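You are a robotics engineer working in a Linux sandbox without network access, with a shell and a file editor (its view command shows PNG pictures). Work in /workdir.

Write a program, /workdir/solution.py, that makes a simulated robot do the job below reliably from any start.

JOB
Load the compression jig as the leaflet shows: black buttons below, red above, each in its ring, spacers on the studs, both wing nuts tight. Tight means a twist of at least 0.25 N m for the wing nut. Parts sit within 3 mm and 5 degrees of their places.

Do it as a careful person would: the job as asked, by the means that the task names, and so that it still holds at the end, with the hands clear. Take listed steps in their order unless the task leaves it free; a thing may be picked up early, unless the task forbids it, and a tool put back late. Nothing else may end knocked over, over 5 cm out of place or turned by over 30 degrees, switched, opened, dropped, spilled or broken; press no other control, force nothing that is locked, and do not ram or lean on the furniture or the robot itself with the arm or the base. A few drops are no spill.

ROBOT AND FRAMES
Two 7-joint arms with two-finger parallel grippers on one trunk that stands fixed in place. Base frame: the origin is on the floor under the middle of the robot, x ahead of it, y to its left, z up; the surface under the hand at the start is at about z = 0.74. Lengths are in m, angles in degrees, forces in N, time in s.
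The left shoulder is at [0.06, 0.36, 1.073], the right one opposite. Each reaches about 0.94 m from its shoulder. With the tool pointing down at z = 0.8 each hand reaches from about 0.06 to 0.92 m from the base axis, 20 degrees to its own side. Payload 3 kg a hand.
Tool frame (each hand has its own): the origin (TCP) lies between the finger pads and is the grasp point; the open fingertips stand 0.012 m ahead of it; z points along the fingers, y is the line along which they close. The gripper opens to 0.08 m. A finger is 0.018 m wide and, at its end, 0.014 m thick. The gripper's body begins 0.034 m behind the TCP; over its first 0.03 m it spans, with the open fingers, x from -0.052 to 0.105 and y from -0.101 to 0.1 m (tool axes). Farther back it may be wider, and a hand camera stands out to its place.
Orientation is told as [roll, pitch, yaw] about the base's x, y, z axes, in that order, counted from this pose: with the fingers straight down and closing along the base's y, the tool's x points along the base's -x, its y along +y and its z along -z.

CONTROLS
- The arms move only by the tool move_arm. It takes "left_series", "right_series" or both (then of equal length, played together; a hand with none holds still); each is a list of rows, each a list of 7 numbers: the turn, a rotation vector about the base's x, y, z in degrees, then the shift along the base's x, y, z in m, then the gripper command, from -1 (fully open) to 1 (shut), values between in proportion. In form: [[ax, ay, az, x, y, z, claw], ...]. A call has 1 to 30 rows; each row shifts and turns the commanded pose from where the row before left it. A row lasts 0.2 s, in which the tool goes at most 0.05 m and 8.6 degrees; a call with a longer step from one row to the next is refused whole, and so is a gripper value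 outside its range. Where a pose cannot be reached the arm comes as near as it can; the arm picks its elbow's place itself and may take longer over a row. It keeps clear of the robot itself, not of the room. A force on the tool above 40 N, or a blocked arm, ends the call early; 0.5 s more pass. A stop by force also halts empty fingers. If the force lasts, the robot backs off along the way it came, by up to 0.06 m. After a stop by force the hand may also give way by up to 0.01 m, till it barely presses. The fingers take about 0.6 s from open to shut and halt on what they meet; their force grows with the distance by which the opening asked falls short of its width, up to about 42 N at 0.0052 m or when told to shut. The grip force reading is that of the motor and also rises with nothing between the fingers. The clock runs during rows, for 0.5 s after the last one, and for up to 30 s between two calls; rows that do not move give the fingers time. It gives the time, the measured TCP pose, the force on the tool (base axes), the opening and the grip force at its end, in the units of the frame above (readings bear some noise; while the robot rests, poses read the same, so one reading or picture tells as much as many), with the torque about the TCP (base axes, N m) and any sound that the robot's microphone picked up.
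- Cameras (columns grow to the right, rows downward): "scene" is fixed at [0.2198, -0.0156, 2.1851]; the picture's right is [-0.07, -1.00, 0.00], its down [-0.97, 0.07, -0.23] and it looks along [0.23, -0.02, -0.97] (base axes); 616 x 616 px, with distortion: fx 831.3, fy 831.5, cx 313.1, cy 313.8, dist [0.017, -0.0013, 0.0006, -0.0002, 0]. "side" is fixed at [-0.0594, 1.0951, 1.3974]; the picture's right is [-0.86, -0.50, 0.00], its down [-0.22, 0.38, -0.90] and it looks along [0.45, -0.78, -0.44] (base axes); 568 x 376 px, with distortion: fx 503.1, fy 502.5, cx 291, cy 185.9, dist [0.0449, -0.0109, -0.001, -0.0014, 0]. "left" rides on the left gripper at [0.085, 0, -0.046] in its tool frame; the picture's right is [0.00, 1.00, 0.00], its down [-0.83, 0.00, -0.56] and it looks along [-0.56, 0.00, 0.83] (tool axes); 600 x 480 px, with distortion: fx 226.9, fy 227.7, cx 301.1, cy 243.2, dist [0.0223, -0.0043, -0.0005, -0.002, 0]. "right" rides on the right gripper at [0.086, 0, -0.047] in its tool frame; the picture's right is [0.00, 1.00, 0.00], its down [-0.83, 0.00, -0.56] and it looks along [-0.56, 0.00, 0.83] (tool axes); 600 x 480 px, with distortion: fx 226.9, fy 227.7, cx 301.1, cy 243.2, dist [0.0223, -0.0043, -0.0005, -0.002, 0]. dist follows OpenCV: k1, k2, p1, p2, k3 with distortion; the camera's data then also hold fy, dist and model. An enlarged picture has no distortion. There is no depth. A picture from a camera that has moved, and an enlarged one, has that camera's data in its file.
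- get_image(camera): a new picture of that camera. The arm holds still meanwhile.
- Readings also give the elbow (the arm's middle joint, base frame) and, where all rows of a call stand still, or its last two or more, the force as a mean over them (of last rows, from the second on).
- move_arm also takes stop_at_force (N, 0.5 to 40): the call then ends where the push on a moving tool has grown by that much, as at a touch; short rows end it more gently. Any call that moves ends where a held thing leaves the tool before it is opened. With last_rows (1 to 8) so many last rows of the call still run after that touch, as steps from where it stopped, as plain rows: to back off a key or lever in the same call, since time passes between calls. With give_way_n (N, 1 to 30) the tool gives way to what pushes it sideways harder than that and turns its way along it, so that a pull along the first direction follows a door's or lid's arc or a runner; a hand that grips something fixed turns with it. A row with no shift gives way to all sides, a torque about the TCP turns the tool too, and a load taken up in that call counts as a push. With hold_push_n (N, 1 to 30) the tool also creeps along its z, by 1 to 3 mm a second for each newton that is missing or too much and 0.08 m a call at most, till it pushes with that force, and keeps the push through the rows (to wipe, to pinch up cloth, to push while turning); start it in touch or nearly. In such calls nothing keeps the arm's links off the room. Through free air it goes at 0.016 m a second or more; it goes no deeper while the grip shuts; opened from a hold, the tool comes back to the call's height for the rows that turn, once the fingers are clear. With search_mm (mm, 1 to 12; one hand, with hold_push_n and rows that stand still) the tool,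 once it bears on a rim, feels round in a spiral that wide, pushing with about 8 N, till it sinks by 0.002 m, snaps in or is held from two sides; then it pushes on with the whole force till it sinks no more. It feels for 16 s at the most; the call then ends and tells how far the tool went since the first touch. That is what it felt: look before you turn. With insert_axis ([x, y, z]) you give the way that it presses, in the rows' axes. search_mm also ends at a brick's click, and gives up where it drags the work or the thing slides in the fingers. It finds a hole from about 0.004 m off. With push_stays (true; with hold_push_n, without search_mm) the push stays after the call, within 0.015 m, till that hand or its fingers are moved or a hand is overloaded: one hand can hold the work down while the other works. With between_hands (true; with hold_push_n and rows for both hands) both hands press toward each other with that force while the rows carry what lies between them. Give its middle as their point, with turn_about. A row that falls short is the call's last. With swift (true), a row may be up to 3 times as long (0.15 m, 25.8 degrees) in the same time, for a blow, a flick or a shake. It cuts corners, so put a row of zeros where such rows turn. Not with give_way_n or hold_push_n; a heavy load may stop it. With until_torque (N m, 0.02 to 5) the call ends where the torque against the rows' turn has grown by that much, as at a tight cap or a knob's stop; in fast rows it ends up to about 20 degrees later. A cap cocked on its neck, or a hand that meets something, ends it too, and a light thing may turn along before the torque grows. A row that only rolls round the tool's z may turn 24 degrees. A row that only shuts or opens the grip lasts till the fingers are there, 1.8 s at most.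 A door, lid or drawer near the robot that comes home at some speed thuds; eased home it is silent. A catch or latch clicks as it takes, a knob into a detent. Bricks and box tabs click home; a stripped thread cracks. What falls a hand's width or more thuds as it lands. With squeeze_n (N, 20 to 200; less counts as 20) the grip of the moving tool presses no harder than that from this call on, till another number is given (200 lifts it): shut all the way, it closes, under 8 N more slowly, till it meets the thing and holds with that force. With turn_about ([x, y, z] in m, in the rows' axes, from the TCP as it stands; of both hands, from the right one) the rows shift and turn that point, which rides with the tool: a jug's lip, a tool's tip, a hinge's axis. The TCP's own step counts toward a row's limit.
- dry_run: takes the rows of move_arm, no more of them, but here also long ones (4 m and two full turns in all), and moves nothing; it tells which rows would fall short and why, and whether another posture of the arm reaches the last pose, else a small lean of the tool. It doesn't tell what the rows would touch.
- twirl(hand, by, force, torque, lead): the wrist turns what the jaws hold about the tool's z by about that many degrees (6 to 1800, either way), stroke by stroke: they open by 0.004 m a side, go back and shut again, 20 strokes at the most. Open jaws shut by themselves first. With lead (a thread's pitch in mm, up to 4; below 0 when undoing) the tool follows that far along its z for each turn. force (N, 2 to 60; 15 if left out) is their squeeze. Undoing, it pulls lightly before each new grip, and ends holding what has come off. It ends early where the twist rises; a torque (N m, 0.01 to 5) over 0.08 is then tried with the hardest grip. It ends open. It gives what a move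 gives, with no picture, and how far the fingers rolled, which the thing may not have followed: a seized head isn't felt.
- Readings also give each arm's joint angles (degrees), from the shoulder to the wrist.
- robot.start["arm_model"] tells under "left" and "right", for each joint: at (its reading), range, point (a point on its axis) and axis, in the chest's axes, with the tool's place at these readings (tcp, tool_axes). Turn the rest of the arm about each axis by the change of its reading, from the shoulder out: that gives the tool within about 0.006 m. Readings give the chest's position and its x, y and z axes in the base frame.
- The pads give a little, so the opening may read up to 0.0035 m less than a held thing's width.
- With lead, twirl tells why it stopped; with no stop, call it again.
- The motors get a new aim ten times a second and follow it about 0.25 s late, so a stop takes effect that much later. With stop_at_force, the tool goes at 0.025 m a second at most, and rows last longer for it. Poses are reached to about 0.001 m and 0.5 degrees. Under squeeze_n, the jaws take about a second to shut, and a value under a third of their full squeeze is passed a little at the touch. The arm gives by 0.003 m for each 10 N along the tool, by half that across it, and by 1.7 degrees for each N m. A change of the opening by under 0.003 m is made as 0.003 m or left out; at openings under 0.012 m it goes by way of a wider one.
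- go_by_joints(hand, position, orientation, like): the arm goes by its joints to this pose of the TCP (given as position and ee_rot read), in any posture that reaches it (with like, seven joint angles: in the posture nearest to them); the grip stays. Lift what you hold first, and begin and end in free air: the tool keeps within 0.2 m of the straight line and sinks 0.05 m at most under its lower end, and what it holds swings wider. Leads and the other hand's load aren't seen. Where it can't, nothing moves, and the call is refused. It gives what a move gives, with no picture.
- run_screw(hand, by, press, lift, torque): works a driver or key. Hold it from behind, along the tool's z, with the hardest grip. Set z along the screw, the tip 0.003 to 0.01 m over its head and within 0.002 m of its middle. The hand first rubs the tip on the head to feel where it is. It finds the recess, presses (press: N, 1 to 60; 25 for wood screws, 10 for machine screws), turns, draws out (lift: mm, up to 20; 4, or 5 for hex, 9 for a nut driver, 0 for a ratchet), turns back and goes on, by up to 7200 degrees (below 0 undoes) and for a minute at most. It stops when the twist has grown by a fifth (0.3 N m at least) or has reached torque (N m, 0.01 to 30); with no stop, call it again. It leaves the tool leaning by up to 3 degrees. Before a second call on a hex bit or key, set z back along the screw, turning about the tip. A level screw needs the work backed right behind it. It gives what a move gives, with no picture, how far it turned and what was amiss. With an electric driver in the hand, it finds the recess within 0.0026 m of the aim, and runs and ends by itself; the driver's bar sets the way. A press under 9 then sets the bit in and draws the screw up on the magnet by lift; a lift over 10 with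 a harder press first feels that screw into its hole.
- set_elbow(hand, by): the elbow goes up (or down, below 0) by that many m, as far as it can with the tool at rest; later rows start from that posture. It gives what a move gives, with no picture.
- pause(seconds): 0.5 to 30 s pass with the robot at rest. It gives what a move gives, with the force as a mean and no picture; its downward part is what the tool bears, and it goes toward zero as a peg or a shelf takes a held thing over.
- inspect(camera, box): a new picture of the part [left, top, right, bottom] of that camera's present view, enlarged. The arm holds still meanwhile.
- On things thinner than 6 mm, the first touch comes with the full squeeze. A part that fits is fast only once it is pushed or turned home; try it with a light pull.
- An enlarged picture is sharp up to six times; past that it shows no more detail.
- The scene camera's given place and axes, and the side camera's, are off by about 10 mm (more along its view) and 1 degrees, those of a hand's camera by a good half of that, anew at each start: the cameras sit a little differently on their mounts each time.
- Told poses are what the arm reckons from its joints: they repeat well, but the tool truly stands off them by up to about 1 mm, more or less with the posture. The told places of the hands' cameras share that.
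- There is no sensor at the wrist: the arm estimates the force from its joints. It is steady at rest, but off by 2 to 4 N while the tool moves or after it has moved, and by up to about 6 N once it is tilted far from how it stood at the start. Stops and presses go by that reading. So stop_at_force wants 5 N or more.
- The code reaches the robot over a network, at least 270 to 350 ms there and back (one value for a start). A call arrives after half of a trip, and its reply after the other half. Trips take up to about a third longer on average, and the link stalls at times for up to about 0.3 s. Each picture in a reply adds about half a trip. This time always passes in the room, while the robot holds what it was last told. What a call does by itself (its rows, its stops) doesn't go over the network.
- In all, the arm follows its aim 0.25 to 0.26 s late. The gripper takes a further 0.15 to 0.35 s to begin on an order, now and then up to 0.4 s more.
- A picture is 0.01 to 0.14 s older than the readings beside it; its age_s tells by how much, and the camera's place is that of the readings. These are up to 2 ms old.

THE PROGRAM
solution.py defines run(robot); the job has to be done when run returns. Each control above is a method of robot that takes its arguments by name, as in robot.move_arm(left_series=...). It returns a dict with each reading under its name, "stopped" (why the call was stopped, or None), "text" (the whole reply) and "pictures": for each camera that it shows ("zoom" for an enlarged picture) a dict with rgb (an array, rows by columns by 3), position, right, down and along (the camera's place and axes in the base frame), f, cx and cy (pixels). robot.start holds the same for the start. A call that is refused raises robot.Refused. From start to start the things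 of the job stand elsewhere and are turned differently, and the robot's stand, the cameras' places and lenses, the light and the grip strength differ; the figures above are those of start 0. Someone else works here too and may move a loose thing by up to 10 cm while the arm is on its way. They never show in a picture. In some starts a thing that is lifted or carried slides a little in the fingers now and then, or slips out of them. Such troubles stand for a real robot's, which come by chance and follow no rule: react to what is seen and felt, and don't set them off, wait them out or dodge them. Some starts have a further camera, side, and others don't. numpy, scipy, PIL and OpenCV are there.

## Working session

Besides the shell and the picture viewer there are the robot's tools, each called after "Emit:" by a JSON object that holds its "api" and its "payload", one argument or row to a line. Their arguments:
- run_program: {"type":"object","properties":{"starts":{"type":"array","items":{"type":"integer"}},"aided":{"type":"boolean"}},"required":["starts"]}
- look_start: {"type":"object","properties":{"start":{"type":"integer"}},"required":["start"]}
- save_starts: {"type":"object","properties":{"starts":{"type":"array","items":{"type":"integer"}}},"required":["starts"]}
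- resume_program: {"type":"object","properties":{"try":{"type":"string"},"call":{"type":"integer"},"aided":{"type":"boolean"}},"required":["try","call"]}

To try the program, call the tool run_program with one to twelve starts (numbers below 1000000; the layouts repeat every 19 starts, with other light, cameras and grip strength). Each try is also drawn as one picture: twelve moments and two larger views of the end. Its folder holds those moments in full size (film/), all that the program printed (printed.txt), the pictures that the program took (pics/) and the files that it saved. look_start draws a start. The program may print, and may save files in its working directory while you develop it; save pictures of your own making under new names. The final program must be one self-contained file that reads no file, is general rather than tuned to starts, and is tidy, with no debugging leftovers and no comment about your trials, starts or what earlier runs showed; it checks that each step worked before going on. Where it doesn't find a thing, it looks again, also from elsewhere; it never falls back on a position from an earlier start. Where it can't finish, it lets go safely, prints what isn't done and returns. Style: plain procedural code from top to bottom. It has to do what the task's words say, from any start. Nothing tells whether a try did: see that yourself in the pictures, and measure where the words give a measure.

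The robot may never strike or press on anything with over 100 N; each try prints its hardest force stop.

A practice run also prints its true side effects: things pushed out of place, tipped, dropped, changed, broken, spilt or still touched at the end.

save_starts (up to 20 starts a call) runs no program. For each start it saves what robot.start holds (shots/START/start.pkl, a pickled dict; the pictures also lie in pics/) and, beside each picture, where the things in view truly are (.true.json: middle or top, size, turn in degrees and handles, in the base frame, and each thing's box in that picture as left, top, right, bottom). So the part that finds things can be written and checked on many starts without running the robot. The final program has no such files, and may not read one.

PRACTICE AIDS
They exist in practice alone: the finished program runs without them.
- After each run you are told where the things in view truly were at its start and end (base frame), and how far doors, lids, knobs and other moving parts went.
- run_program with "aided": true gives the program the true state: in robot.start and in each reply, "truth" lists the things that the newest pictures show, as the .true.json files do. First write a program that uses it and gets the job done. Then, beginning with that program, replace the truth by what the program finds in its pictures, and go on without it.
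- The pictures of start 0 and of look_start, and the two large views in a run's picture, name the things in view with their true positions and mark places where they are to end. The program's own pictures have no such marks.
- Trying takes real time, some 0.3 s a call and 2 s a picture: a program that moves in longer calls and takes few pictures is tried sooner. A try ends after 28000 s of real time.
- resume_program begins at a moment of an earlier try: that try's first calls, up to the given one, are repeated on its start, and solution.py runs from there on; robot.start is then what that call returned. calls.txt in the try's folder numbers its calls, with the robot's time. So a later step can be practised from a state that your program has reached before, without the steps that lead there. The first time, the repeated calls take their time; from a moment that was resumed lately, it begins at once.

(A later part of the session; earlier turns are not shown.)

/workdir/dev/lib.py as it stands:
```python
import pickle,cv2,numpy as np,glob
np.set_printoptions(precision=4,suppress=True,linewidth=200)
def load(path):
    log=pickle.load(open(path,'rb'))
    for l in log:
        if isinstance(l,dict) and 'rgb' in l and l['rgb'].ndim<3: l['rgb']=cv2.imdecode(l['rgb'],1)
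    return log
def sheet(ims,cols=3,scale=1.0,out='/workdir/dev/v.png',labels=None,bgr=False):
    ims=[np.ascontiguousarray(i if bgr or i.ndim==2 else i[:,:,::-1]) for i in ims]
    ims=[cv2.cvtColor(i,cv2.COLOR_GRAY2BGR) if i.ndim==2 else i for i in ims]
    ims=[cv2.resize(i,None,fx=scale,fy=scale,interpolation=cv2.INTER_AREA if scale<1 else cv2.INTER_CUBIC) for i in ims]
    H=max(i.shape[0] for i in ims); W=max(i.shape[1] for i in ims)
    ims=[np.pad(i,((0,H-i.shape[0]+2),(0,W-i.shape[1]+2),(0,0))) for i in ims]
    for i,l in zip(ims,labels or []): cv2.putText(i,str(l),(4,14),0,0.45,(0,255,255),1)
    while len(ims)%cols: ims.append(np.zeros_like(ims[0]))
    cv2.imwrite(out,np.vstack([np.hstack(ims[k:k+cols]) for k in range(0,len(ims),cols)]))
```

```bash
cd /workdir; cat src/g_handle*
```

```text
# ---------------------------------------------------------------- picking and placing
# A grip has the hand, the stance that takes the part, the part's pose in the tool's frame and its width.

def obstacles(s, thing, place, radius=0.35):
    """Points on everything near a place but the thing itself."""
    points = np.vstack([s.clutter, skins_of(others(s, thing))])
    return points[np.hypot(*(points[:, :2] - place[:2]).T) < radius]


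def clearance(s, hand, stance, opening, points):
    """The least distance from the hand and wrist to the points, and from the hand's body to the bench."""
    position, axes = tool_pose(stance)
    boxes = hand_boxes(opening)
    middles, halves = boxes.mean(1), (boxes[:, 1] - boxes[:, 0]) / 2
    over_bench = (position[2] + middles @ axes[2] - halves @ np.abs(axes[2]))[:5].min() - BENCH
    gaps = np.maximum(np.abs(((points - position) @ axes)[:, None] - middles) - halves, 0)
    wrist, axis = wrist_of(stance, s.shoulder[hand] + 0.25 * UP)
    balls = wrist + np.vstack([np.outer([-0.08, -0.04, 0, 0.04, 0.08], axis), 0.1 * (s.shoulder[hand] - wrist)])
    past_wrist = np.linalg.norm(points[:, None] - balls, axis=2).min(initial=1) - 0.064
    return min(np.sqrt((gaps ** 2).sum(2).min(initial=1)), over_bench, past_wrist)


def finger_drop(axes):
    """How far the fingers' lowest corner lies under the tool's origin."""
    return 0.012 * abs(axes[2, 2]) + 0.009 * abs(axes[2, 0])


def crowding(gap):
    return 3 * ramp(gap, 0.012, 0.002) + ramp(gap, 0.03, 0.012) * 0.3


def grips(kind, pose):
    """The ways to take a part between the pads, each with a cost. Off-centre grips serve in tight places;
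    a nut that lies on its side is taken by the tips of its wings, with the fingers at the bench."""
    bottom = spot(pose, SHAPES[kind].skin)[:, 2].min()
    angles = (0, 180) if kind in PLATES else (0, 180, 20, -20, 160, 200, 90, 270) if kind == "nut" else range(0, 360, 15)
    rolls, shifts = ((0, 4, -4, 8, -8), (0, 0.015, -0.015, 0.03, -0.03)) if kind in PLATES else ([0], (0, 0.0045, -0.0045))
    for angle, tilt, roll, shift in product(angles, (0, 10, -10, 20, -20, 27, 33, 38, 43, 48), rolls, shifts):
        by_wings = kind == "nut" and angle % 180 == 90
        line = pose[1] @ towards(angle + 90)
        slope = np.degrees(np.arcsin(line[2]))
        axes = turn([0, 0, heading(line) - 90]) @ turn([0 if by_wings else slope + roll, 0, 0]) @ turn([0, tilt, 0]) @ FINGERS_DOWN
        middle = spot(pose, UP * (0.014 if by_wings else 0.006 if kind == "nut" else HEIGHT[kind] / 2))
        middle = middle + shift * (pose[1][:, 0] if kind in PLATES else towards(heading(line) + 90))
        width = 0.041 if by_wings else WIDTH[kind]
        floor = (BENCH if kind in PLATES else bottom) + 0.002 + abs(axes[2, 1]) * (width / 2 + 0.02)
        rise = max(floor + finger_drop(axes) - middle[2], finger_drop(axes) - 0.007 if kind in PLATES else 0)
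        if abs(slope) > 27 or rise > finger_drop(axes) + 0.0005:
            continue
        upward = np.cross(axes[:, 1], towards(heading(line) + 90))
        stance = stance_for((middle + upward * rise / upward[2], axes))
        frame = pose if kind == "nut" else nudged(pose, [0, 0, 0, 0, 0, angle])
        cost = (abs(tilt) / 20 + abs(roll) / 2 + abs(slope) / 5 + 3 * by_wings + 2 * (shift != 0) + 50 * max(abs(shift) - 0.015, 0)
                + 0.3 * (kind == "nut" and angle % 90 > 0))
        yield SimpleNamespace(stance=stance, hold=chained(inverse(tool_pose(stance)), frame), width=width, by_wings=by_wings, cost=cost)


def stance_at_seat(s, hand, seat, grip, thing):
    """The best stance that puts a held part on its seat, or None."""
    goal, best = chained(s.jig, upright(*seat.place)), (np.inf, None)
    if grip.by_wings:
        return None
    points = obstacles(s, thing, goal[0], 0.14)
    for pose in turned_about(goal, (0, 180) if seat.kind in PLATES else range(0, 360, 15)):
        stance = stance_for(chained(pose, inverse(grip.hold)))
        floor = max(seat.place[2] + finger_drop(tool_pose(stance)[1]) + 0.0015, STUD_TOP - 0.0305 if seat.kind == "spacer" else 0)
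        stance[2] = stance[2] if seat.kind in PLATES else max(stance[2], BENCH + floor)
        if np.abs(stance[3:5]).max() > (6 if seat.kind == "nut" else 22):
            return None
        if reachable(s, hand, stance) and reachable(s, hand, at_height(stance, TRAVEL_Z)):
            gap, wrist = clearance(s, hand, stance, grip.width + 0.009, points), wrist_turn(s, hand, stance)
            along = abs(wrap(stance[5] - heading(s.jig[1][:, 0]), 180))
            cost = crowding(gap) + (abs(wrist - 100) / 30 if seat.kind == "nut" else abs(wrist) / 200 + along / 200)
            if gap > 0.001 and cost < best[0]:
                best = cost, stance
    return best[1]


def times_blocked(s, stance):
    """How often the way down to a stance like this one was blocked."""
    return sum((np.abs(wrap(stance - other)) < [0.003, 0.003, 0.003, 3, 3, 20]).all() for other in s.blocked)


def best_grip(s, thing, seat, hands):
    """The cheapest grip that is free of obstacles; one that reaches the seat too comes first."""
    points, options = obstacles(s, thing, thing.pose[0]), []
    for grip in grips(thing.kind, thing.pose):
        for hand in hands:
            if reachable(s, hand, grip.stance) and reachable(s, hand, grip.stance + np.r_[0.03 * UP, 0, 0, 0]):
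                cost = (grip.cost + abs(wrist_turn(s, hand, grip.stance)) / 200 + abs(apart(grip.stance, s.shoulder[hand]) - 0.5)
                        + 0.2 * (hand != s.hand) + s.rng.uniform(0, 0.5) * max(thing.tries - 2, 0) + 5 * times_blocked(s, grip.stance))
                options.append((cost, SimpleNamespace(**vars(grip), hand=hand)))
    best, reaches = (np.inf, None), {}
    for cost, grip in sorted(options, key=lambda option: option[0]):
        if cost >= best[0]:
            break
        gap = clearance(s, grip.hand, grip.stance, grip.width + 0.012, points)
        if gap > 0.001:
            key = grip.hand, grip.by_wings, round(grip.hold[1][0, 2], 1), round(grip.hold[1][1, 2], 1)
            if key not in reaches:
                reaches[key] = stance_at_seat(s, grip.hand, seat, grip, thing) is not None
            cost += crowding(gap) + (0 if reaches[key] else 6 + least_lean(thing.kind, grip)[0] / 4)
            if cost < best[0]:
                best = cost, grip
    return best[1]


def least_lean(kind, grip):
    """How nearly upright a held part can be put down, and the tilt of the tool for that."""
    options = []
    for tilt in range(-20, 41, 2):
        angle = lean(chained(tool_pose(np.r_[0, 0, 0, 0, tilt, 0]), grip.hold))
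        options.append((angle if kind in ("nut", *PLATES) else min(angle, 180 - angle), tilt))
    return min(options)


def stance_at_bare_place(s, grip, thing, seat):
    """A stance that puts a held part down on the bare bench, where a hand that reaches its seat can take it."""
    hand, here = grip.hand, s.stance[grip.hand]
    tilt, goal = least_lean(thing.kind, grip)[1], spot(s.jig, seat.place)
    takers = [other for other in HANDS if spare_reach(s, other, np.r_[goal[:2], BENCH + 0.04, 0, 0, 0]) > 0.003] or HANDS
    size = np.abs(SHAPES[thing.kind].skin).max()
    options = []
    for place in GRID[::10, ::10][s.bare[::10, ::10] > size * 0.6 + 0.015]:
        if any(0.36 < apart(place, s.shoulder[other]) < 0.76 for other in takers):
            options.append((apart(place, here) + 0.3 * apart(place, goal) - 3 * min(s.bare[cell(place)], size + 0.05), place))
    for _, place in sorted(options, key=lambda option: option[0]):
        points = obstacles(s, thing, place)
        for swing in sorted(range(-120, 121, 20), key=lambda angle: abs(angle - wrist_turn(s, hand, here))):
            stance = np.r_[place, 0, 0, tilt, easy_yaw(s, hand, np.r_[place, 0]) + swing]
            skin = spot(chained(tool_pose(stance), grip.hold), SHAPES[thing.kind].skin)
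            stance[2] = BENCH + max(-skin[:, 2].min(), finger_drop(tool_pose(stance)[1]) + 0.0025)
            room = np.linalg.norm(points[:, None, :2] - skin[::6, :2], axis=2).min(initial=1)
            if (room > 0.025 and min(s.bare[cell(point)] for point in skin[::6]) > 0.015 and reachable(s, hand, stance)
                    and clearance(s, hand, stance, grip.width + 0.02, points) > 0.006):
                return stance
    raise RuntimeError("there is no room to put a part down")


def holds(s, grip):
    return abs(s.now[grip.hand + "_width"] + 0.0012 - grip.width) < 0.0035


def let_go(s, hand, opening):
    set_jaws(s, hand, opening)
    move(s, hand, [within_reach(s, hand, at_height(s.stance[hand], s.stance[hand][2] + 0.04))], step=0.03)
    s.grip = None


def way_out(s, thing):
    """The level shift that takes a part farthest from its neighbours and keeps it on the bench and within reach."""
    skin, points = spot(thing.pose, SHAPES[thing.kind].skin), obstacles(s, thing, thing.pose[0])
    beside = cKDTree(np.vstack([points[points[:, 2] > skin[:, 2].min() + 0.002, :2], [0, 0]]))

    def merit(shift):
        end = middle_of(thing) + shift
        room = [min(beside.query(skin[:, :2] + share * shift[:2])[0].min(), 0.03) for share in (0.2, 0.4, 0.7, 1)]
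        reach = min(abs(apart(end, s.shoulder[hand]) - 0.55) for hand in HANDS)
        return sum(room) + 2 * min(s.inland[cell(end)], 0.06) - max(reach - 0.2, 0) + s.rng.uniform(0, 0.002 * thing.tries)

    return max(((0.06 if thing.kind in PLATES else 0.04) * towards(angle) for angle in range(0, 360, 15)), key=merit)


def drag_free(s, thing):
    """Presses the shut fingers on a part that no grip gets hold of and drags it to where it has more room."""
    skin, points = spot(thing.pose, SHAPES[thing.kind].skin), obstacles(s, thing, thing.pose[0])
    shift, best = np.r_[way_out(s, thing), 0, 0, 0], (np.inf, None, None)
    offsets = [thing.pose[1] @ [x, 0, 0] for x in (0, -0.04, 0.04)] if thing.kind in PLATES else [np.zeros(3)]
    for hand, offset, ahead, tilt, yaw in product(HANDS, offsets, (0, 0.1, 0.2), (0, 20, 35), range(0, 360, 20)):
        touch = middle_of(thing) + offset + ahead * shift[:3]
        touch[2] = skin[np.argsort(np.hypot(*(skin - touch)[:, :2].T))[:12], 2].max()
        axes = tool_pose(np.r_[touch, 0, tilt, yaw])[1]
        stance = np.r_[touch - axes @ [-0.009 * (tilt > 0), 0, 0.012], 0, tilt, yaw]
        cost = tilt / 20 + 30 * np.linalg.norm(offset) + 4 * ahead + abs(wrist_turn(s, hand, stance)) / 200 + 5 * times_blocked(s, stance)
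        if cost < best[0] and all(reachable(s, hand, other) for other in (stance, stance + shift, at_height(stance, stance[2] + 0.02))):
            gap = min(clearance(s, hand, stance + share * shift, 0.0, points) for share in (0, 0.5, 1))
            if gap > 0.001 and cost + crowding(gap) < best[0]:
                best = cost + crowding(gap), hand, stance
    _, hand, stance = best
    if hand:
        make_way(s, hand)
        s.hand, s.opening[hand], thing.misses = hand, 0.0, 0
        s.blocked.append(stance)
        if not travel(s, hand, at_height(stance, stance[2] + 0.02)):
            move(s, hand, [at_height(stance, stance[2] + 0.004)], stop_at_force=8)
            move(s, hand, [at_height(stance, stance[2] - 0.012)], step=0.0015, stop_at_force=7)
            move(s, hand, [s.stance[hand] + shift], step=0.004, hold_push_n=12 if thing.kind in PLATES else 6)
        let_go(s, hand, 0.0)
        s.dropped.add(thing.kind)
        s.checked = False
        survey(s)


def approach(s, thing, seat):
    """Looks at a part closely with the hand that is to take it; gives the grip, or None."""
    thing.tries += 1
    if thing.tries > 12:
        raise RuntimeError(f"a part ({thing.kind}) cannot be taken")
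    grip = best_grip(s, thing, seat, HANDS)
    hand = s.hand = grip.hand if grip else min(HANDS, key=lambda name: abs(apart(thing.pose[0], s.shoulder[name]) - 0.5))
    make_way(s, hand)
    s.opening[hand] = 0.08
    travel(s, hand, lookout(s, hand, thing.pose[0], grip.stance[5] if grip else easy_yaw(s, hand, thing.pose[0])))
    if not examine(s, hand, thing):
        s.blanks.append((thing.kind, thing.pose[0]))
        survey(s)
        return None
    for empty in s.seats:
        if empty.kind == thing.kind and not empty.filled and sits_well(empty, chained(inverse(s.jig), thing.pose)):
            count_as_seated(s, thing, empty)
            return None
    grip = best_grip(s, thing, seat, HANDS)
    if grip is None or thing.misses >= 3:
        return drag_free(s, thing)
    s.hand = grip.hand
    return grip if s.hand == hand else None


def count_as_seated(s, thing, seat):
    s.loose = [other for other in s.loose if other is not thing]
    seat.filled = upright(*seat.place[:2], seat.place[2] + 0.006 * (seat.kind == "nut"))


def level_plate(s, grip):
    """Turns a held plate level about its highest edge, so that it comes off a stud without binding."""
    pose = chained(tool_pose(s.stance[grip.hand]), grip.hold)
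    level = upright(*pose[0][:2], spot(pose, SHAPES["top"].skin)[:, 2].max() - HEIGHT["top"], heading(pose[1][:, 0]))
    move(s, grip.hand, [stance_for(chained(level, inverse(grip.hold)))], step=0.004, stop_at_force=20)


def pick_up(s, thing, grip):
    """Goes down on a part and grips it; tells whether the jaws have it."""
    hand = grip.hand
    s.opening[hand] = grip.width + 0.012
    if travel(s, hand, at_height(grip.stance, grip.stance[2] + 0.025)) or move(s, hand, [grip.stance], stop_at_force=10):
        s.blocked.append(grip.stance)
    else:
        if grip.by_wings:
            move(s, hand, [at_height(grip.stance, grip.stance[2] - 0.005)], step=0.0006, stop_at_force=7)
            move(s, hand, [at_height(s.stance[hand], s.stance[hand][2] + 0.0006)])
        set_jaws(s, hand, 0.0)
        if holds(s, grip):
            s.grip = grip
            if thing.kind in PLATES and lean(thing.pose) > 2.5:
                level_plate(s, grip)
            return True
    thing.misses += 1
    let_go(s, hand, grip.width + 0.014)
    return False


def follow_slide(s, thing, grip):
    """Looks at the held part and corrects the hold for how it has slid; tells whether it was seen well.
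    A small part counts as tipped only where that explains the picture much better."""
    tool, plate = tool_pose(s.stance[grip.hand]), thing.kind in PLATES
    pose, found = chained(tool, grip.hold), []
    view = snap(s, grip.hand, spot(pose, SHAPES[thing.kind].skin))
    for tilts, give in (([0], 3 if plate else 0.2), ([-18, -12, -6, 6, 12, 18], 3)):
        guesses = [nudged(pose, [0, 0, z, 0, tilt, 0]) for z in np.arange(-0.008, 0.003, 0.001) for tilt in tilts]
        slack = [0.004, 0.001, 0.003, 6, give, 1] if plate else [0.0001, 0.001, 0.003, 0.2, give, 3]
        found.append(fit([view], SHAPES[thing.kind], guesses, [], slack, 0.004 * plate, 0.001))
    seen, quality = found[int(found[1][1] > found[0][1] + 0.2)]
    if quality > 0.4:
        grip.hold = chained(inverse(tool), seen)
    return quality > 0.4


def put_down(s, thing, seat, grip):
    """Puts a held part on a bare place, from where it can be taken anew; tells whether it got there."""
    stance = stance_at_bare_place(s, grip, thing, seat)
    if travel(s, grip.hand, at_height(stance, stance[2] + 0.012)) or not holds(s, grip):
        return False
    move(s, grip.hand, [stance], stop_at_force=8)
    pose = chained(tool_pose(s.stance[grip.hand]), grip.hold)
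    thing.pose = upright(*spot(pose, UP * HEIGHT[thing.kind] / 2)[:2], BENCH, heading(pose[1][:, 0]))
    let_go(s, grip.hand, grip.width + 0.02)
    return True


def carry_to_seat(s, thing, seat, grip):
    """Brings a held part to its seat and looks at both; gives the stance that seats it, or None."""
    hand = grip.hand
    stance = stance_at_seat(s, hand, seat, grip, thing)
    if stance is None:
        return None
    over = at_height(stance, TRAVEL_Z)
    if thing.kind in PLATES:
        over[:3] += 0.075 * s.jig[1][:, 1] * np.sign((s.shoulder[hand] - s.jig[0]) @ s.jig[1][:, 1])
    if travel(s, hand, within_reach(s, hand, over)) or not holds(s, grip) or not follow_slide(s, thing, grip):
        return None
    held = [(thing.kind, chained(tool_pose(s.stance[hand]), grip.hold))]
    if not place_jig(s, [snap(s, hand, spot(s.jig, SHAPES["jig"].skin))], held=held):
        s.checked = False
        return None
    return stance_at_seat(s, hand, seat, grip, thing)


def feel_for_stud(s, hand, kind, radius):
    """Lets a hole that bears on a stud's shoulder find the stud. The robot's search pushes on till it is
    stopped, which with a spacer would be by the palm, so a spacer is only rubbed round once."""
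    if kind == "spacer":
        low = at_height(s.stance[hand], s.stance[hand][2] - 0.0015)
        move(s, hand, [low + np.r_[radius * towards(angle), 0, 0, 0] for angle in range(0, 361, 45)] + [low])
    else:
        play(s, hand, [np.zeros(6)] * 2, hold_push_n=6, search_mm=3)


def centre_button(s, seat, hand):
    """Looks at a held button that bears on its seat and shifts it to the middle of its ring."""
    place = chained(s.jig, upright(*seat.place))
    view = snap(s, hand, spot(place, SHAPES[seat.kind].skin), 0.025)
    button, quality = fit([view], SHAPES[seat.kind], [place], solids_of(stacked(s)), LEVEL, 0.004, 0.0005)
    jig, jig_quality = fit([view], stack_shape(s), [s.jig], solids_of([(seat.kind, button)]), [0.002, 0.002, 0.0002, 0.1, 0.1, 0.5], 0.002, 0.0005)
    shift, here = np.r_[(spot(jig, seat.place) - button[0])[:2], 0, 0, 0, 0], s.stance[hand]
    if min(quality, jig_quality) > 0.5 and np.linalg.norm(shift) > 0.0005:
        raised = at_height(here, here[2] + 0.004)
        move(s, hand, [raised, raised + shift, at_height(here + shift, here[2] + 0.0005)], step=0.004)


def lower_onto_seat(s, seat, grip, stance):
    """Lowers a held part gently, feeling for the studs if it has holes; tells whether it got down."""
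    hand, depth = grip.hand, stance[2] - spot(tool_pose(stance), grip.hold[0])[2]
    above = at_height(stance, stance[2] + 0.015 if seat.kind in BUTTONS else BENCH + STUD_TOP + depth + 0.005)
    if travel(s, hand, above) or not holds(s, grip):
        return False
    lowest = stance[2] + {"nut": 0.0095, "spacer": 0.008, "middle": 0.0025, "top": 0.0025}.get(seat.kind, 0.004)
    for radius in (0, 0.0013, 0.0023):
        if radius:
            feel_for_stud(s, hand, seat.kind, radius)
            stance = np.r_[s.stance[hand][:2], stance[2:]]
        if holds(s, grip):
            move(s, hand, [at_height(stance, stance[2] - (0.0012 if seat.kind in BUTTONS else 0.0005))], stop_at_force=8)
        if s.stance[hand][2] < lowest or seat.kind in BUTTONS or not holds(s, grip):
            break
    return holds(s, grip) and s.stance[hand][2] < lowest


def seat_part(s, thing, seat, grip):
    """Puts a held part on its seat; tells whether it got there."""
    for _ in range(3):
        stance = carry_to_seat(s, thing, seat, grip) if holds(s, grip) else None
        if stance is None:
            return False
        if lower_onto_seat(s, seat, grip, stance):
            if seat.kind in BUTTONS:
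                centre_button(s, seat, grip.hand)
            elif seat.kind == "nut":
                start_nut(s, grip)
            count_as_seated(s, thing, seat)
            let_go(s, grip.hand, grip.width + 0.009)
            s.checked = False
            return True
    return False


def bring(s, thing, seat):
    """Takes a part to its seat. One that cannot go there at once, or that lies astray on the jig, goes to a bare place."""
    grip = approach(s, thing, seat)
    if grip is None or not pick_up(s, thing, grip):
        return
    if not lies_on_jig(s, thing) and seat_part(s, thing, seat, grip):
        return
    if not holds(s, grip) or not put_down(s, thing, seat, grip):
        s.dropped.add(thing.kind)
        s.checked = False
        let_go(s, grip.hand, grip.width + 0.009)
        survey(s)
```

```bash
cd /workdir; cat src/h_nuts* src/i_run*; cat dev/exp4.py dev/inject.py dev/debug.py dev/env.py dev/brief.sh
```

```text
# ---------------------------------------------------------------- wing nuts
# The jaws take a nut by the flats of its hub, which stand LEAD ahead of the wings. The torque reading
# runs up to 0.3 N m over the true twist while the wrist turns, so TIGHT stands for 0.5 N m or more.

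PITCH, LEAD, TIGHT = 0.00125, 22.5, 0.8
ON_STUD = [0.0002, 0.0002, 0.003, 0.4, 0.4, 6]


def spin(s, hand, axis, by, pace):
    """Turns the tool clockwise about an upright axis, sinking with the thread; tells whether the twist stopped it."""
    count = int(np.ceil(by / pace))
    offset = (s.stance[hand][:3] - axis) * [1, 1, 0]
    path = np.round([turn([0, 0, -angle]) @ offset - offset - UP * PITCH * angle / 360 for angle in np.linspace(0, by, count + 1)], 4)
    return "torque" in (play(s, hand, [np.r_[0, 0, -by / count, shift] for shift in np.diff(path, axis=0)], until_torque=TIGHT) or "")


def start_nut(s, grip):
    here = s.stance[grip.hand]
    spin(s, grip.hand, spot(tool_pose(here), grip.hold[0]), np.clip(wrist_turn(s, grip.hand, here) + 135, 10, 220), 7.5)


def over_nut(s, hand, seat):
    """The stance that has a nut's hub between the jaws, with room for the wrist to turn."""
    place = spot(s.jig, np.r_[seat.place[:2], max(seat.filled[0][2], seat.place[2] + 0.001) + 0.0145])
    yaw, easy = heading(s.jig[1] @ seat.filled[1][:, 0]) - LEAD, easy_yaw(s, hand, place)
    return np.r_[place, 0, 0, easy + wrap(yaw - easy - 45, 180) + 45]


def nut_hand(s, seat):
    """Chooses the hand for a nut, keeping to the present one where it reaches, and makes way for it."""
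    s.hand = max(HANDS, key=lambda hand: min(spare_reach(s, hand, over_nut(s, hand, seat)), 0.002) + 0.001 * (hand == s.hand))
    make_way(s, s.hand)
    return s.hand


def nut_guesses(jig, seat, rises, turns):
    z, yaw = seat.filled[0][2], heading(seat.filled[1][:, 0])
    return [chained(jig, upright(*seat.place[:2], z + rise, yaw + angle)) for rise, angle in product(rises, turns)]


def see_nut(s, seat):
    """Looks at the jig and at the nut on a stud; tells whether both were seen."""
    for attempt in range(3):
        if attempt == 2:
            survey(s)
        hand = nut_hand(s, seat)
        stance = over_nut(s, hand, seat)
        s.opening[hand] = 0.032
        travel(s, hand, lookout(s, hand, stance[:3], stance[5] - 90 * (attempt == 1), BENCH + 0.125))
        view = snap(s, hand, spot(s.jig, SHAPES["jig"].skin))
        if not place_jig(s, [view]):
            continue
        screens = solids_of([part for part in stacked(s) if part[0] in ("jig", "top")])
        pose, quality = fit([view], SHAPES["nut"], nut_guesses(s.jig, seat, (0, -0.002, 0.002), range(0, 180, 10)), screens, ON_STUD, 0, 0.001)
        if quality > 0.45:
            seat.filled = chained(inverse(s.jig), pose)
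            return True
    return False


def stroke(s, seat, by, pace):
    """Turns a nut that has just been seen. Gives how far it went and whether it is tight: the twist
    has stopped the wrist, and the hub has prised the jaws a little apart."""
    hand, stance = s.hand, over_nut(s, s.hand, seat)
    turned, tight = 0, False
    if not move(s, hand, [at_height(stance, BENCH + 0.105)]) and not move(s, hand, [stance], stop_at_force=10):
        width, wrist = set_jaws(s, hand, 0.0), wrist_turn(s, hand, stance)
        tight = spin(s, hand, stance[:3], min(by, wrist + 140), pace) and s.now[hand + "_width"] > width + 0.0002
        turned = wrist - wrist_turn(s, hand, s.stance[hand])
    let_go(s, hand, 0.032)
    seat.filled = nudged(seat.filled, [0, 0, -PITCH * turned / 360, 0, 0, -turned])
    return turned, tight


def run_nut_down(s, seat):
    """Spins a nut down till it nearly meets the top plate. One that is not on its stud counts as dropped."""
    for _ in range(24):
        if not see_nut(s, seat):
            seat.filled = None
            s.dropped.add("nut")
            return survey(s)
        if seat.filled[0][2] < seat.place[2] + 0.0016:
            seat.run_down = s.checked = True
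            return None
        stroke(s, seat, 180, 20)
    raise RuntimeError("a wing nut does not run down its stud")


def side_stances(s):
    """Hands and stances, with the jaws shut, from which a camera sees the stack's long side from low down."""
    points = obstacles(s, None, s.jig[0])
    for hand, side in product(sorted(HANDS, key=lambda name: name != s.hand), (90, -90)):
        yaw = heading(s.jig[1][:, 0]) + side
        stance = np.r_[s.jig[0] - 0.05 * towards(yaw) + 0.08 * UP, 0, -30, yaw]
        if reachable(s, hand, stance) and reachable(s, hand, at_height(stance, TRAVEL_Z)) and clearance(s, hand, stance, 0.0, points) > 0.01:
            yield hand, stance


def gauge_nuts(s, nuts):
    """The gaps between the nuts and the top plate, from the side where they show best, or else as seen from above."""
    for hand, stance in side_stances(s):
        make_way(s, hand)
        s.opening[hand] = 0.0
        travel(s, hand, stance)
        view = snap(s, hand, spot(s.jig, SHAPES["jig"].skin), 0.01)
        jig, quality = fit([view], SHAPES["jig"], turned_about(s.jig, (0, -3, 3)), solids_of(stacked(s)[1:]), [0.003, 0.003, 0.001, 0.3, 0.3, 2])
        found = [fit([view], SHAPES["top"], [chained(jig, upright(0, 0, nuts[0].place[2] - HEIGHT["top"]))], [], [0.001, 0.001, 0.0005, 0.2, 0.2, 1], 0, 0.001)]
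        for seat in nuts:
            view = snap(s, hand, spot(chained(jig, seat.filled), SHAPES["nut"].skin), 0.006, 0.00012)
            guesses = nut_guesses(jig, seat, np.arange(-0.002, 0.003, 0.0005), range(-15, 16, 5))
            found.append(fit([view], SHAPES["nut"], guesses, [], [0.0007, 0.0007, 0.003, 0.4, 0.4, 6], 0.001, 0.0005))
        if min(quality, *[score for _, score in found]) > SURE:
            return [chained(inverse(found[0][0]), pose)[0][2] - HEIGHT["top"] for pose, _ in found[1:]]
    return [seat.filled[0][2] - seat.place[2] for seat in nuts]


def tighten(s):
    """Brings both nuts down to the plate, then tightens them by turns and in short strokes, so that the plate stays level."""
    nuts = [seat for seat in s.seats if seat.kind == "nut"]
    to_go, tight = [360 * gap / PITCH for gap in gauge_nuts(s, nuts)], [False, False]
    for _ in range(40):
        k = tight.index(False) if any(tight) else int(np.argmax(to_go))
        expected = heading(nuts[k].filled[1][:, 0])
        if not see_nut(s, nuts[k]):
            raise RuntimeError("a wing nut is not seen on its stud")
        to_go[k] += wrap(heading(nuts[k].filled[1][:, 0]) - expected, 180)
        by = np.clip(to_go[k] - min(to_go[1 - k] - 35, 0), 70, 180)
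        turned, tight[k] = stroke(s, nuts[k], by, 20 if to_go[k] > by else 10)
        to_go[k] -= turned
        if all(tight):
            return
    raise RuntimeError("the wing nuts did not come tight")




# ---------------------------------------------------------------- the job

def leaflet_seats():
    """The parts' places on the jig, in the leaflet's order."""
    seats, z = [], BASE_TOP
    for button, plate in zip(BUTTONS, PLATES):
        seats += [("spacer", x, z) for x in STUDS] + [(button, x, z) for x in RINGS] + [(plate, 0.0, z + HEIGHT[button])]
        z += HEIGHT[button] + HEIGHT[plate]
    seats += [("nut", x, z) for x in STUDS]
    return [SimpleNamespace(kind=kind, place=np.array([x, 0.0, z]), filled=None, run_down=False) for kind, x, z in seats]


def set_up(robot):
    start = robot.start
    s = SimpleNamespace(robot=robot, now=start, seats=leaflet_seats(), loose=[], blanks=[], blocked=[], dropped=set(), checked=True, jig=None, grip=None,
                        hand=HANDS[0], stance={}, opening={}, shoulder={}, told_mount={}, mount_error={}, lens={}, rng=np.random.default_rng(0))
    for hand in HANDS:
        picture = start["pictures"][hand]
        s.stance[hand], s.opening[hand], s.mount_error[hand] = reading(s, hand), 0.08, np.zeros(6)
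        s.shoulder[hand] = np.array(start["chest position"]) + start["arm_model"][hand]["point"][0]
        s.told_mount[hand] = chained(inverse(tool_pose(s.stance[hand])), told_camera(picture))
        s.lens[hand] = as_view(s, hand, picture)
    return s


def load_jig(s):
    """Fills the seats in their order. After each part or mishap the jig is cleared of strays and the stack is checked."""
    for _ in range(12 * len(s.seats)):
        empty = [seat for seat in s.seats if not seat.filled]
        astray = [thing for thing in s.loose if lies_on_jig(s, thing)]
        high = [seat for seat in s.seats if seat.kind == "nut" and seat.filled and not seat.run_down]
        if astray:
            thing = max(astray, key=lambda part: (-(part.tries // 3), middle_of(part)[2]))
            bring(s, thing, next(seat for seat in empty if seat.kind == thing.kind))
        elif high:
            run_nut_down(s, high[0])
        elif not s.checked:
            check_stack(s)
        elif not empty:
            return
        elif any(thing.kind == empty[0].kind for thing in s.loose):
            parts = [thing for thing in s.loose if thing.kind == empty[0].kind]
            bring(s, min(parts, key=lambda part: apart(part.pose[0], spot(s.jig, empty[0].place)) + part.tries // 4), empty[0])
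        else:
            survey(s)
    raise RuntimeError("too many attempts failed")


def give_up(s, trouble):
    """Says what is left undone, puts a held part back where it was taken from and lets go."""
    missing = [seat.kind for seat in s.seats if not seat.filled]
    print(f"Not done: {trouble}. Parts not in place: {', '.join(missing) or 'none'}. The wing nuts are not tight.")
    if s.grip:
        travel(s, s.hand, at_height(s.grip.stance, s.grip.stance[2] + 0.012))
        move(s, s.hand, [s.grip.stance], stop_at_force=8)
    let_go(s, s.hand, min(s.now[s.hand + "_width"] + 0.012, 0.08))


def run(robot):
    s = set_up(robot)
    try:
        get_bearings(s)
        load_jig(s)
        tighten(s)
        print("The jig is loaded and both wing nuts are tight.")
    except Exception as trouble:
        give_up(s, trouble)
    for hand in HANDS:
        park(s, hand)

# ======== dev-only: practise righting nuts
_rng = np.random.default_rng()
def seat_part(s, thing, seat, grip):
    if stance_at_seat(s, grip.hand, seat, grip, thing) is None: return False
    _log('UPRIGHT @%d' % _D.calls)
    st = stance_at_bare_place(s, grip, thing, seat); st[2] = BENCH + _rng.uniform(0.05, 0.08); st[4] = _rng.uniform(20, 45)
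    travel(s, grip.hand, within_reach(s, grip.hand, st)); let_go(s, grip.hand, 0.03); s.dropped.add('nut'); survey(s)
    return True
def load_jig(s):
    seat = s.seats[-1]; place = None
    while _D.calls < 520:
        nuts = [t for t in s.loose if t.kind == 'nut']
        if not nuts: survey(s); continue
        if place is None: place = max(nuts, key=lambda t: t.pose[0][0]).pose[0]
        bring(s, max(nuts, key=lambda t: apart(t.pose[0], place)), seat)
def tighten(s): pass
def _evaluate(robot): pass

# ======== dev-only: practise recovery from drops
_D.fuse = None; _D.drops = {}; _D.rng = np.random.default_rng()
_P = {'spacer': 0.25, 'black': 0.2, 'red': 0.2, 'middle': 0.75, 'top': 0.75, 'nut': 0.7}; _MAX = {'spacer': 2, 'black': 1, 'red': 1, 'middle': 1, 'top': 1, 'nut': 3}
_order2, _bring2 = order, bring
def bring(s, thing, seat):
    _D.kind = thing.kind
    _D.fuse = int(_D.rng.integers(2, 20)) if _D.rng.random() < _P[thing.kind] and _D.drops.get(thing.kind, 0) < _MAX[thing.kind] and not lies_on_jig(s, thing) and lean(thing.pose) < 10 else None
    _bring2(s, thing, seat)
def order(s, name, **k):
    if name == 'move_arm' and _D.fuse is not None and s.grip and len(k) == 1 and s.opening[s.grip.hand] == 0:
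        key = next(iter(k)); rows = k[key]; n = _D.fuse
        if n < len(rows) - 1:
            _D.fuse = None; _D.drops[_D.kind] = _D.drops.get(_D.kind, 0) + 1; claw = 1 - (s.grip.width + 0.008) / 0.04
            _order2(s, name, **{key: rows[:n] + [r[:6] + [claw] for r in rows[n:n + 3]]})
            r = _order2(s, name, **{key: [[0] * 6 + [1]] * 2}); r['stopped'] = 'injected'
            _log('INJECT %s @%d %s' % (_D.kind, _D.calls, _f(reading(s, s.grip.hand))))
            return r
        _D.fuse -= len(rows) - 1
    return _order2(s, name, **k)
def run_nut_down(s, seat):
    if not see_nut(s, seat):
        seat.filled = None; s.dropped.add('nut'); return survey(s)
    seat.run_down = s.checked = True
def tighten(s): pass


# ======== dev-only logging wrapper
import re, pickle, time, traceback, functools
_L = open('log.txt', 'w'); _V = []; stance_of = reading; _D = SimpleNamespace(depth=0, calls=0, truth=None, s=None)
def _f(x):
    if isinstance(x, tuple) and len(x) == 2 and isinstance(x[1], np.ndarray) and x[1].shape == (3, 3):
        e = Rotation.from_matrix(x[1]).as_euler('xyz', degrees=True)
        return '<%.1f %.1f %.1f|%.1f %.1f %.1f>' % (*(x[0] * 1e3), *e)
    if isinstance(x, np.ndarray) and x.shape == (6,): return '[%.1f %.1f %.1f|%.1f %.1f %.1f]' % (*(x[:3] * 1e3), *x[3:])
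    if isinstance(x, np.ndarray): return str(np.round(x, 4).tolist()) if x.size < 5 else '#'
    if isinstance(x, (float, np.floating)): return '%.3g' % x
    if isinstance(x, SimpleNamespace):
        d = vars(x)
        if 'robot' in d: return ''
        if 'rgb' in d: return 'v%d' % d.get('n', -1)
        if 'place' in d: return 'seat(%s %.0f %s)' % (x.kind, x.place[0] * 1e3, _f(x.filled))
        if 'hold' in d: return 'grip(%s %s hold %s)' % (x.hand, _f(x.stance), _f(x.hold))
        if 'pose' in d: return '%s%s' % (x.kind, _f(x.pose))
    if isinstance(x, (list, tuple)): return '(' + ' '.join(_f(y) for y in x) + ')' if len(x) < 5 else '(%s ..%d)' % (_f(x[0]), len(x))
    if isinstance(x, dict): return ' '.join('%s=%s' % (k, _f(v)) for k, v in x.items())
    return re.sub(r'stopped in row (\d+) \(\w+ hand\): ([^;]{0,45}).*', r'STOP\1 \2', str(x))
def _log(t): _L.write('  ' * _D.depth + t + '\n'); _L.flush()
def _wrap(name, pre):
    fn = globals()[name]
    def w(*a, **k):
        real = a
        if name == 'fit': a = (a[0], next((n for n, x in SHAPES.items() if x is a[1]), 'jig'), *a[2:])
        head = name + ' ' + ' '.join(_f(x) for x in (a[:2] if name in ('fit', 'colour_agrees') else a)) + ' ' + _f(k)
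        if pre: _log('%s @%d' % (head, _D.calls)); _D.depth += 1
        try: r = fn(*real, **k)
        finally: _D.depth -= pre
        s = _D.s; extra = ''
        if name in ('move', 'spin', 'set_jaws') or (name == 'play' and 'search_mm' in k):
            h = a[1]; extra = ' at %s w%.1f F%s M%s' % (_f(stance_of(s, h)), s.now[h + '_width'] * 1e3, s.now[h + '_ft_force'], s.now[h + '_moment'][2])
            if name == 'move':
                off = a[2][-1] - stance_of(s, h); head = 'move %s %s %s' % (h[0], _f(a[2][-1]), _f(k))
                extra = ' off %.1f %.1f %.1f|%.1f' % (*(off[:3] * 1e3), np.abs(wrap(off[3:])).max()) + (extra if r or k.get('stop_at_force') else '')
                drift = wrap(SIDE[h] * wrist_turn(s, h, stance_of(s, h)) - 45 - s.now[h + '_joint angles'][6])
                if abs(drift) > 30: extra += ' DRIFT %.0f %s' % (drift, s.now[h + '_joint angles'])
                if np.linalg.norm(off[:3]) > 0.006 and not r: extra += ' SHORT ' + s.now['text'][:300].replace('\n', ' ')
            if name == 'play': head = 'search'
        elif name == 'play': return r
        if name == 'fit' and _D.truth:
            c = spot(r[0], [0, 0, HEIGHT.get(a[1], 0.073) / 2]); nm = {'jig': 'com', 'black': 'rub', 'red': 'rub', 'nut': 'win'}.get(a[1], a[1][:3])
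            ts = [t for t in _D.truth if t['name'].startswith(nm)]
            if ts:
                t = min(ts, key=lambda t: np.linalg.norm(c - t['centre'])); extra = ' vs truth %s tilt %s yaw %s' % (np.round((c - t['centre']) * 1e3, 1), t.get('tilt'), t.get('yaw'))
        if name == 'take_stock': extra = ' jig %s loose %s' % (_f(s.jig), ' '.join('%s(%.0f %.0f)' % (t.kind, *(t.pose[0][:2] * 1e3)) for t in s.loose))
        if name == 'calibrate': extra = ' mount ' + _f(s.mount_error[a[1]])
        if name == 'follow_slide':
            extra = ' hold ' + _f(a[2].hold); tool = tool_pose(s.stance[a[2].hand]); ts = [t for t in _D.truth or [] if np.linalg.norm(t['centre'] - tool[0]) < 0.03]
            if ts: extra += ' TRUE %s tilt %s' % (np.round((ts[0]['centre'] - tool[0]) @ tool[1] * 1e3, 1), ts[0]['tilt'])
        if name == 'check_seat': extra = ' ' + _f(a[2])
        _log(('' if pre else head) + '-> ' + (name + ' ' if pre else '') + _f(r) + extra)
        return r
    globals()[name] = w
_order, _as_view, _set_up, _run = order, as_view, set_up, run
def order(s, name, **k):
    _D.calls += 1
    r = _order(s, name, **k)
    if r.get('truth') and name in ('get_image', 'inspect'): _D.truth = r['truth']
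    if r.get('stopped') and not re.search('changed by as much|torque grew|it sank', r['stopped']): _log('ODDSTOP @%d t%.0f %s %s' % (_D.calls, r['clock'], r['stopped'][:150], ' '.join(_f(reading(s, h)) for h in HANDS)))
    if r.get('sound') or 'thud' in r.get('text', '') or 'crack' in r.get('text', ''): _log('SOUND ' + str(re.findall('heard: (.*)', r['text'])))
    return r
def as_view(s, hand, picture):
    v = _as_view(s, hand, picture); v.n = len(_V)
    _V.append(dict(picture, rgb=cv2.imencode('.jpg', picture['rgb'], [cv2.IMWRITE_JPEG_QUALITY, 97, cv2.IMWRITE_JPEG_SAMPLING_FACTOR, cv2.IMWRITE_JPEG_SAMPLING_FACTOR_444])[1], hand=hand, truth=_D.truth, mount=s.mount_error[hand], call=_D.calls,
                   jig=s.jig, filled=[x.filled for x in s.seats], loose=[(t.kind, t.pose) for t in s.loose], read={k: x for k, x in s.now.items() if k not in ('pictures', 'text', 'truth', 'arm_model')}))
    return v
def set_up(robot):
    _D.s = _set_up(robot); return _D.s
for _n in 'fit move spin play set_jaws take_stock best_grip strays stance_at_bare_place colour_agrees way_out'.split():
    if _n in globals(): _wrap(_n, 0)
for _n in 'calibrate survey examine check_stack check_seat approach seat_part gauge_nuts pick_up follow_slide put_down carry_to_seat lower_onto_seat bring see_nut stroke centre_button feel_for_stud measure run_nut_down tighten drag_free level_plate'.split():
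    if _n in globals(): _wrap(_n, 1)
_give_up = give_up
def give_up(s, trouble):
    _log(traceback.format_exc()); _give_up(s, trouble)
def _evaluate(robot):
    T = robot.get_image(camera='scene').get('truth') or []
    J = [t for t in T if t['name'] == 'compression jig']
    if not J: return
    jp = upright(*J[0]['centre'][:2], BENCH, J[0]['yaw']); out = []; worst = 0
    for seat in _D.s.seats:
        nm = {'black': 'rub', 'red': 'rub', 'nut': 'win'}.get(seat.kind, seat.kind[:3])
        q = min(((np.array(t['centre']) - jp[0]) @ jp[1] - seat.place - UP * HEIGHT[seat.kind] / 2 for t in T if t['name'].startswith(nm)), key=np.linalg.norm, default=UP) * 1e3
        if seat.kind in BUTTONS: out.append('%.1f' % np.hypot(*q[:2]))
        elif seat.kind == 'nut': out.append('n%.1f' % q[2])
        worst = max(worst, np.linalg.norm(q))
    _L.write('EVAL worst %.1f: %s\n' % (worst, ' '.join(out)))
def run(robot):
    t0 = time.time()
    try: _run(robot)
    except Exception:
        _log(traceback.format_exc()); print(traceback.format_exc()[-300:])
    if _D.truth: _evaluate(robot)
    _L.write('STACK ' + ' '.join(_f(x) for x in _D.s.seats) + '\n'); _log('END sim %.0f s, real %.0f s, %d calls' % (_D.s.now['clock'], time.time() - t0, _D.calls))
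    pickle.dump(_V, open('log.pkl', 'wb'))
import sys,glob; sys.path.insert(0,'/workdir/dev')
from lib import *
for f in sorted(glob.glob('/workdir/src/[a-y]_*.py')): exec(compile(open(f).read(),f,'exec'))
stance_of=reading
KIND={'compression jig':'jig','spacer ring':'spacer','rubber button':'black','middle plate':'middle','top plate':'top','wing nut':'nut'}
def state(start):
    st=pickle.load(open(f'/workdir/shots/{start%19}/start.pkl','rb'))
    s=SimpleNamespace(now=st,told_mount={},mount_error={h:np.zeros(6) for h in HANDS},shoulder={h:np.array([0.06,0.36*SIDE[h],1.073]) for h in HANDS})
    for h in HANDS:
        p,R=tool_pose(stance_of(s,h)); c=st['pictures'][h]; A=np.array([c['right'],c['down'],c['along']]).T; U,_,V=np.linalg.svd(A)
        s.told_mount[h]=((c['position']-p)@R,R.T@U@V)
    return s
def view_of(s,l):
    s.now=l['read']; return as_view(s,l['hand'],l)
def true_pose(t):
    return upright(t['centre'][0],t['centre'][1],t['foot_top_z'][0],t['yaw'])
def draw(view,kind,pose,screens=[],scale=2,crop=None,im=None):
    pts,n,pa=seen_edges(view,SHAPES[kind] if isinstance(kind,str) else kind,pose,screens); uv=project(view,spot(pose,pts))
    if im is None: im=cv2.resize(np.clip(view.rgb*170/np.percentile(view.rgb,80),0,255).astype('u1'),None,fx=scale,fy=scale,interpolation=cv2.INTER_CUBIC)
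    for q in uv: cv2.circle(im,tuple(int(x) for x in np.round((q+0.5)*scale-0.5)),1,(0,255,0),-1)
    if crop:
        c=((project(view,spot(pose,[0,0,0.008]))+0.5)*scale).astype(int); c=np.clip(c,crop,np.array(im.shape[1::-1])-crop)
        im=im[c[1]-crop:c[1]+crop,c[0]-crop:c[0]+crop]
    return im
def replay(run):
    """state + function giving view n of a debug log"""
    st=int(run.split('start')[-1])%19
    s=set_up(SimpleNamespace(start=pickle.load(open(f'/workdir/shots/{st}/start.pkl','rb'))))
    L=load(f'/workdir/runs/{run}/log.pkl')
    for l in L[:2]:
        s.now=l['read']; s.told_mount[l['hand']]=chained(inverse(tool_pose(stance_of(s,l['hand']))),told_camera(l)); s.lens[l['hand']]=as_view(s,l['hand'],l)
    last={l['hand']:l['mount'] for l in L}
    def view(n,final=True):
        l=L[n]; s.now=l['read']; s.stance={h:reading(s,h) for h in HANDS}; s.mount_error[l['hand']]=last[l['hand']] if final else l['mount']; s.jig=l['jig']
        for x,f in zip(s.seats,l['filled']): x.filled=f
        s.loose=[loose_part(k,p) for k,p in l['loose']]
        return as_view(s,l['hand'],l)
    return s,L,view
def P(t):
    a=[float(x) for x in t.replace('|',' ').strip('<>').split()]
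    return np.array(a[:3])/1e3,Rotation.from_euler('xyz',a[3:],degrees=True).as_matrix()
def draw_hand(v,s,im,scale):
    tool=tool_pose(stance_of(s,v.hand))
    for lo,hi in hand_boxes(s.now[v.hand+'_width'])[5:]:
        C=np.array(list(product(*zip(lo,hi)))); uv=project(v,spot(tool,C))*scale
        for i in range(8):
            for j in range(i):
                if (C[i]!=C[j]).sum()==1: cv2.line(im,tuple(uv[i].astype(int).tolist()),tuple(uv[j].astype(int).tolist()),(255,0,255),1)
    return im
#!/bin/bash
# brief.sh RUN FROM TO [width]: only the decisions
/workdir/dev/show.sh $1 $2 $3 400 | grep -vE "^move (l|r) \[[^]]*\] *(step=0.0[0-9]*)?(-> None.*)?$|-> (bring|survey|approach|check_stack|seat_part|carry_to_seat|put_down) None|^check_seat |^set_jaws +[a-z]+ 0[0-9]|^approach|^pick_up|^seat_part|^carry_to|^follow_sl|check_seat True|^examine|^survey|^lower_onto|strays.*\(\)$|seat_part (True|False)|^put_down|centre_button" | awk '!/^fit \(v[0-9]+ v[0-9]+\) (middle|top) -> .* 0\.[0-4]/ && !/^fit .* jig -> .* 0\.[6-9]/' | sed -E 's/ DRIFT.*//; s/stop_at_force=[0-9]+//; s/take_stock.*loose/stock/; s/the commanded pose is now the measured one//; s/ vs truth/ T/; s/-180\.0/180/g; s/\.0([ |>])/\1/g' | cut -c1-${4:-130}
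```

```bash
cd /workdir; ls runs | tail -8; cat dev/nutstat.py; for r in runs/032_*; do echo $r; grep -n "ODDSTOP" $r/log.txt | cut -c1-220 | head -8; done
```

```text
031_start23
031_start27
031_start30
031_start5
032_start10
032_start11
032_start3
032_start4
import sys,re,glob
for d in sorted(glob.glob('/workdir/runs/%s_start*'%sys.argv[1])):
    T=open(d+'/log.txt').read(); print(d.split('_')[-1])
    for b in re.split(r'^bring ',T,flags=re.M)[1:]:
        call=re.search(r'@(\d+)',b)[1]
        f=re.findall(r'fit \([^)]*\) nut -> \(<[^|]*\|([^>]*)> (\S+)\) vs truth \[([^\]]*)\] tilt (\S+)',b.split('-> examine')[0])
        if not f: continue
        f=f[-1]; g=re.search(r'-> approach grip\(\w+ \[[^|]*\|(\S+) (\S+)',b); w=re.search(r'set_jaws  \w+ 0 -> (\S+) at \[\S+ \S+ ([^|]*)',b)
        ev=' '.join(x for x,p in (('exF','examine False'),('DRAG','drag_free'),('pickF','pick_up False'),('put','put_down True'),('putF','put_down False'),('UP','UPRIGHT'),('40N','passed its limit'),('slip','left the tool'),('blocked','blocked')) if p in b)
        if f[3]=='0' and ev=='UP': print('  ^',end=''); continue
        print('\n @%s T%s fit[%s] q%s err%.1f'%(call,f[3],' '.join('%.0f'%float(x) for x in f[0].split()[:2]),f[1][:4],max(abs(float(x)) for x in f[2].split())),g and 'tilt '+g[2].split('.')[0] or '',w and 'w%.1f z%s'%(float(w[1])*1e3,w[2]) or '',ev,end='')
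    print()
runs/032_start10
211:      ODDSTOP @98 t256 stopped in row 4 (left hand): the force on the tool passed its limit at 40 N (the readings are from after the stop); the commanded pose is now the mea [449.8 -600.1 1050.3|0.1 -0.1 13.2] [507.7
runs/032_start11
677:      ODDSTOP @321 t890 stopped in row 6 (right hand): the force on the tool passed its limit at 40 N (the readings are from after the stop); the commanded pose is now the me [579.9 -109.8 771.3|0.0 0.2 80.1] [449.9 
runs/032_start3
runs/032_start4
257:      ODDSTOP @122 t326 stopped in row 3 (left hand): the force on the tool passed its limit at 40 N (the readings are from after the stop); the commanded pose is now the mea [449.6 -600.1 1050.0|-0.1 0.1 13.3] [522.
354:      ODDSTOP @172 t456 stopped in row 6 (left hand): the force on the tool passed its limit at 40 N (the readings are from after the stop); the commanded pose is now the mea [450.0 -599.8 1050.2|0.1 0.2 13.6] [533.5
418:      ODDSTOP @201 t548 stopped in row 4 (right hand): the force on the tool passed its limit at 40 N (the readings are from after the stop); the commanded pose is now the me [520.3 -26.3 770.4|0.0 0.0 79.8] [450.2 6
772:      ODDSTOP @379 t1038 stopped in row 9 (right hand): the force on the tool passed its limit at 40 N (the readings are from after the stop); the commanded pose is now the me [499.2 47.6 770.4|0.0 0.0 59.9] [450.1 6
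```

```bash
cd /workdir; r=$(ls -d runs/032_*start3); grep -n "drag_free" $r/log.txt | head; n=$(grep -n "drag_free" $r/log.txt | head -1 | cut -d: -f1); sed -n "$((n-12)),$((n+16))p" $r/log.txt | cut -c1-230
```

```text
133:    drag_free  nut<520.8 -0.5 757.7|123.3 1.5 -49.0>  @57
135:    -> drag_free None
750:    drag_free  nut<482.3 -23.7 758.3|115.0 1.6 -130.0>  @361
775:    -> drag_free None
bring  nut<492.0 0.0 758.0|0.0 0.0 0.0> seat(nut 66 None)  @52
  approach  nut<492.0 0.0 758.0|0.0 0.0 0.0> seat(nut 66 None)  @52
    best_grip  nut<492.0 0.0 758.0|0.0 0.0 0.0> seat(nut 66 None) (right left) -> grip(right [492.0 0.0 775.0|-0.0 38.0 90.0] hold <-10.5 0.0 13.4|-142.0 0.0 -90.0>)
    move l [450.0 600.0 1050.0|0.0 0.0 -13.4] -> None off 0.1 -0.1 -0.4|0.1
    move r [492.0 0.0 855.0|0.0 0.0 90.0] -> None off 0.2 0.0 0.5|0.2
    examine  right nut<492.0 0.0 758.0|0.0 0.0 0.0>  @54
      fit (v23) nut -> (<498.3 -13.3 758.0|0.0 0.0 156.5> 0.22) vs truth [-172.7  162.7   18.5] tilt 0 yaw 0.0
      move r [492.0 0.0 855.0|0.0 0.0 -10.0] -> None off -0.4 0.0 -0.6|0.2
      fit (v23 v24) nut -> (<520.8 -0.5 757.7|123.3 1.5 -49.0> 0.587) vs truth [-156.9  169.9    1.9] tilt 0 yaw 0.0
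      colour_agrees v23 nut -> True
    -> examine True
    best_grip  nut<520.8 -0.5 757.7|123.3 1.5 -49.0> seat(nut 66 None) (right left) -> None
    drag_free  nut<520.8 -0.5 757.7|123.3 1.5 -49.0>  @57
      way_out  nut<520.8 -0.5 757.7|123.3 1.5 -49.0> -> [0.04, 0.0, 0.0]
    -> drag_free None
  -> approach None
-> bring None
bring  nut<492.0 -24.0 758.0|0.0 0.0 0.0> seat(nut 66 None)  @57
  approach  nut<492.0 -24.0 758.0|0.0 0.0 0.0> seat(nut 66 None)  @57
    best_grip  nut<492.0 -24.0 758.0|0.0 0.0 0.0> seat(nut 66 None) (right left) -> grip(right [492.0 -24.0 772.0|0.0 0.0 0.0] hold <0.0 0.0 14.0|180.0 0.0 180.0>)
    move r [492.0 -24.0 855.0|0.0 0.0 0.0] -> None off 0.4 0.2 -0.1|0.3
    examine  right nut<492.0 -24.0 758.0|0.0 0.0 0.0>  @58
      fit (v25) nut -> (<501.9 -15.2 758.0|-0.0 0.0 167.6> 0.29) vs truth [-169.1  160.8   18.5] tilt 0 yaw 0.0
      move r [492.0 -24.0 855.0|0.0 0.0 99.9] -> None off -0.1 0.1 0.0|0.2
      fit (v25 v26) nut -> (<493.5 -13.8 755.0|120.8 0.9 -55.9> 0.606) vs truth [-185.   157.2   -0.3] tilt 0 yaw 0.0
      colour_agrees v25 nut -> False
      colour_agrees v26 nut -> False
    -> examine False
    survey   @61
```

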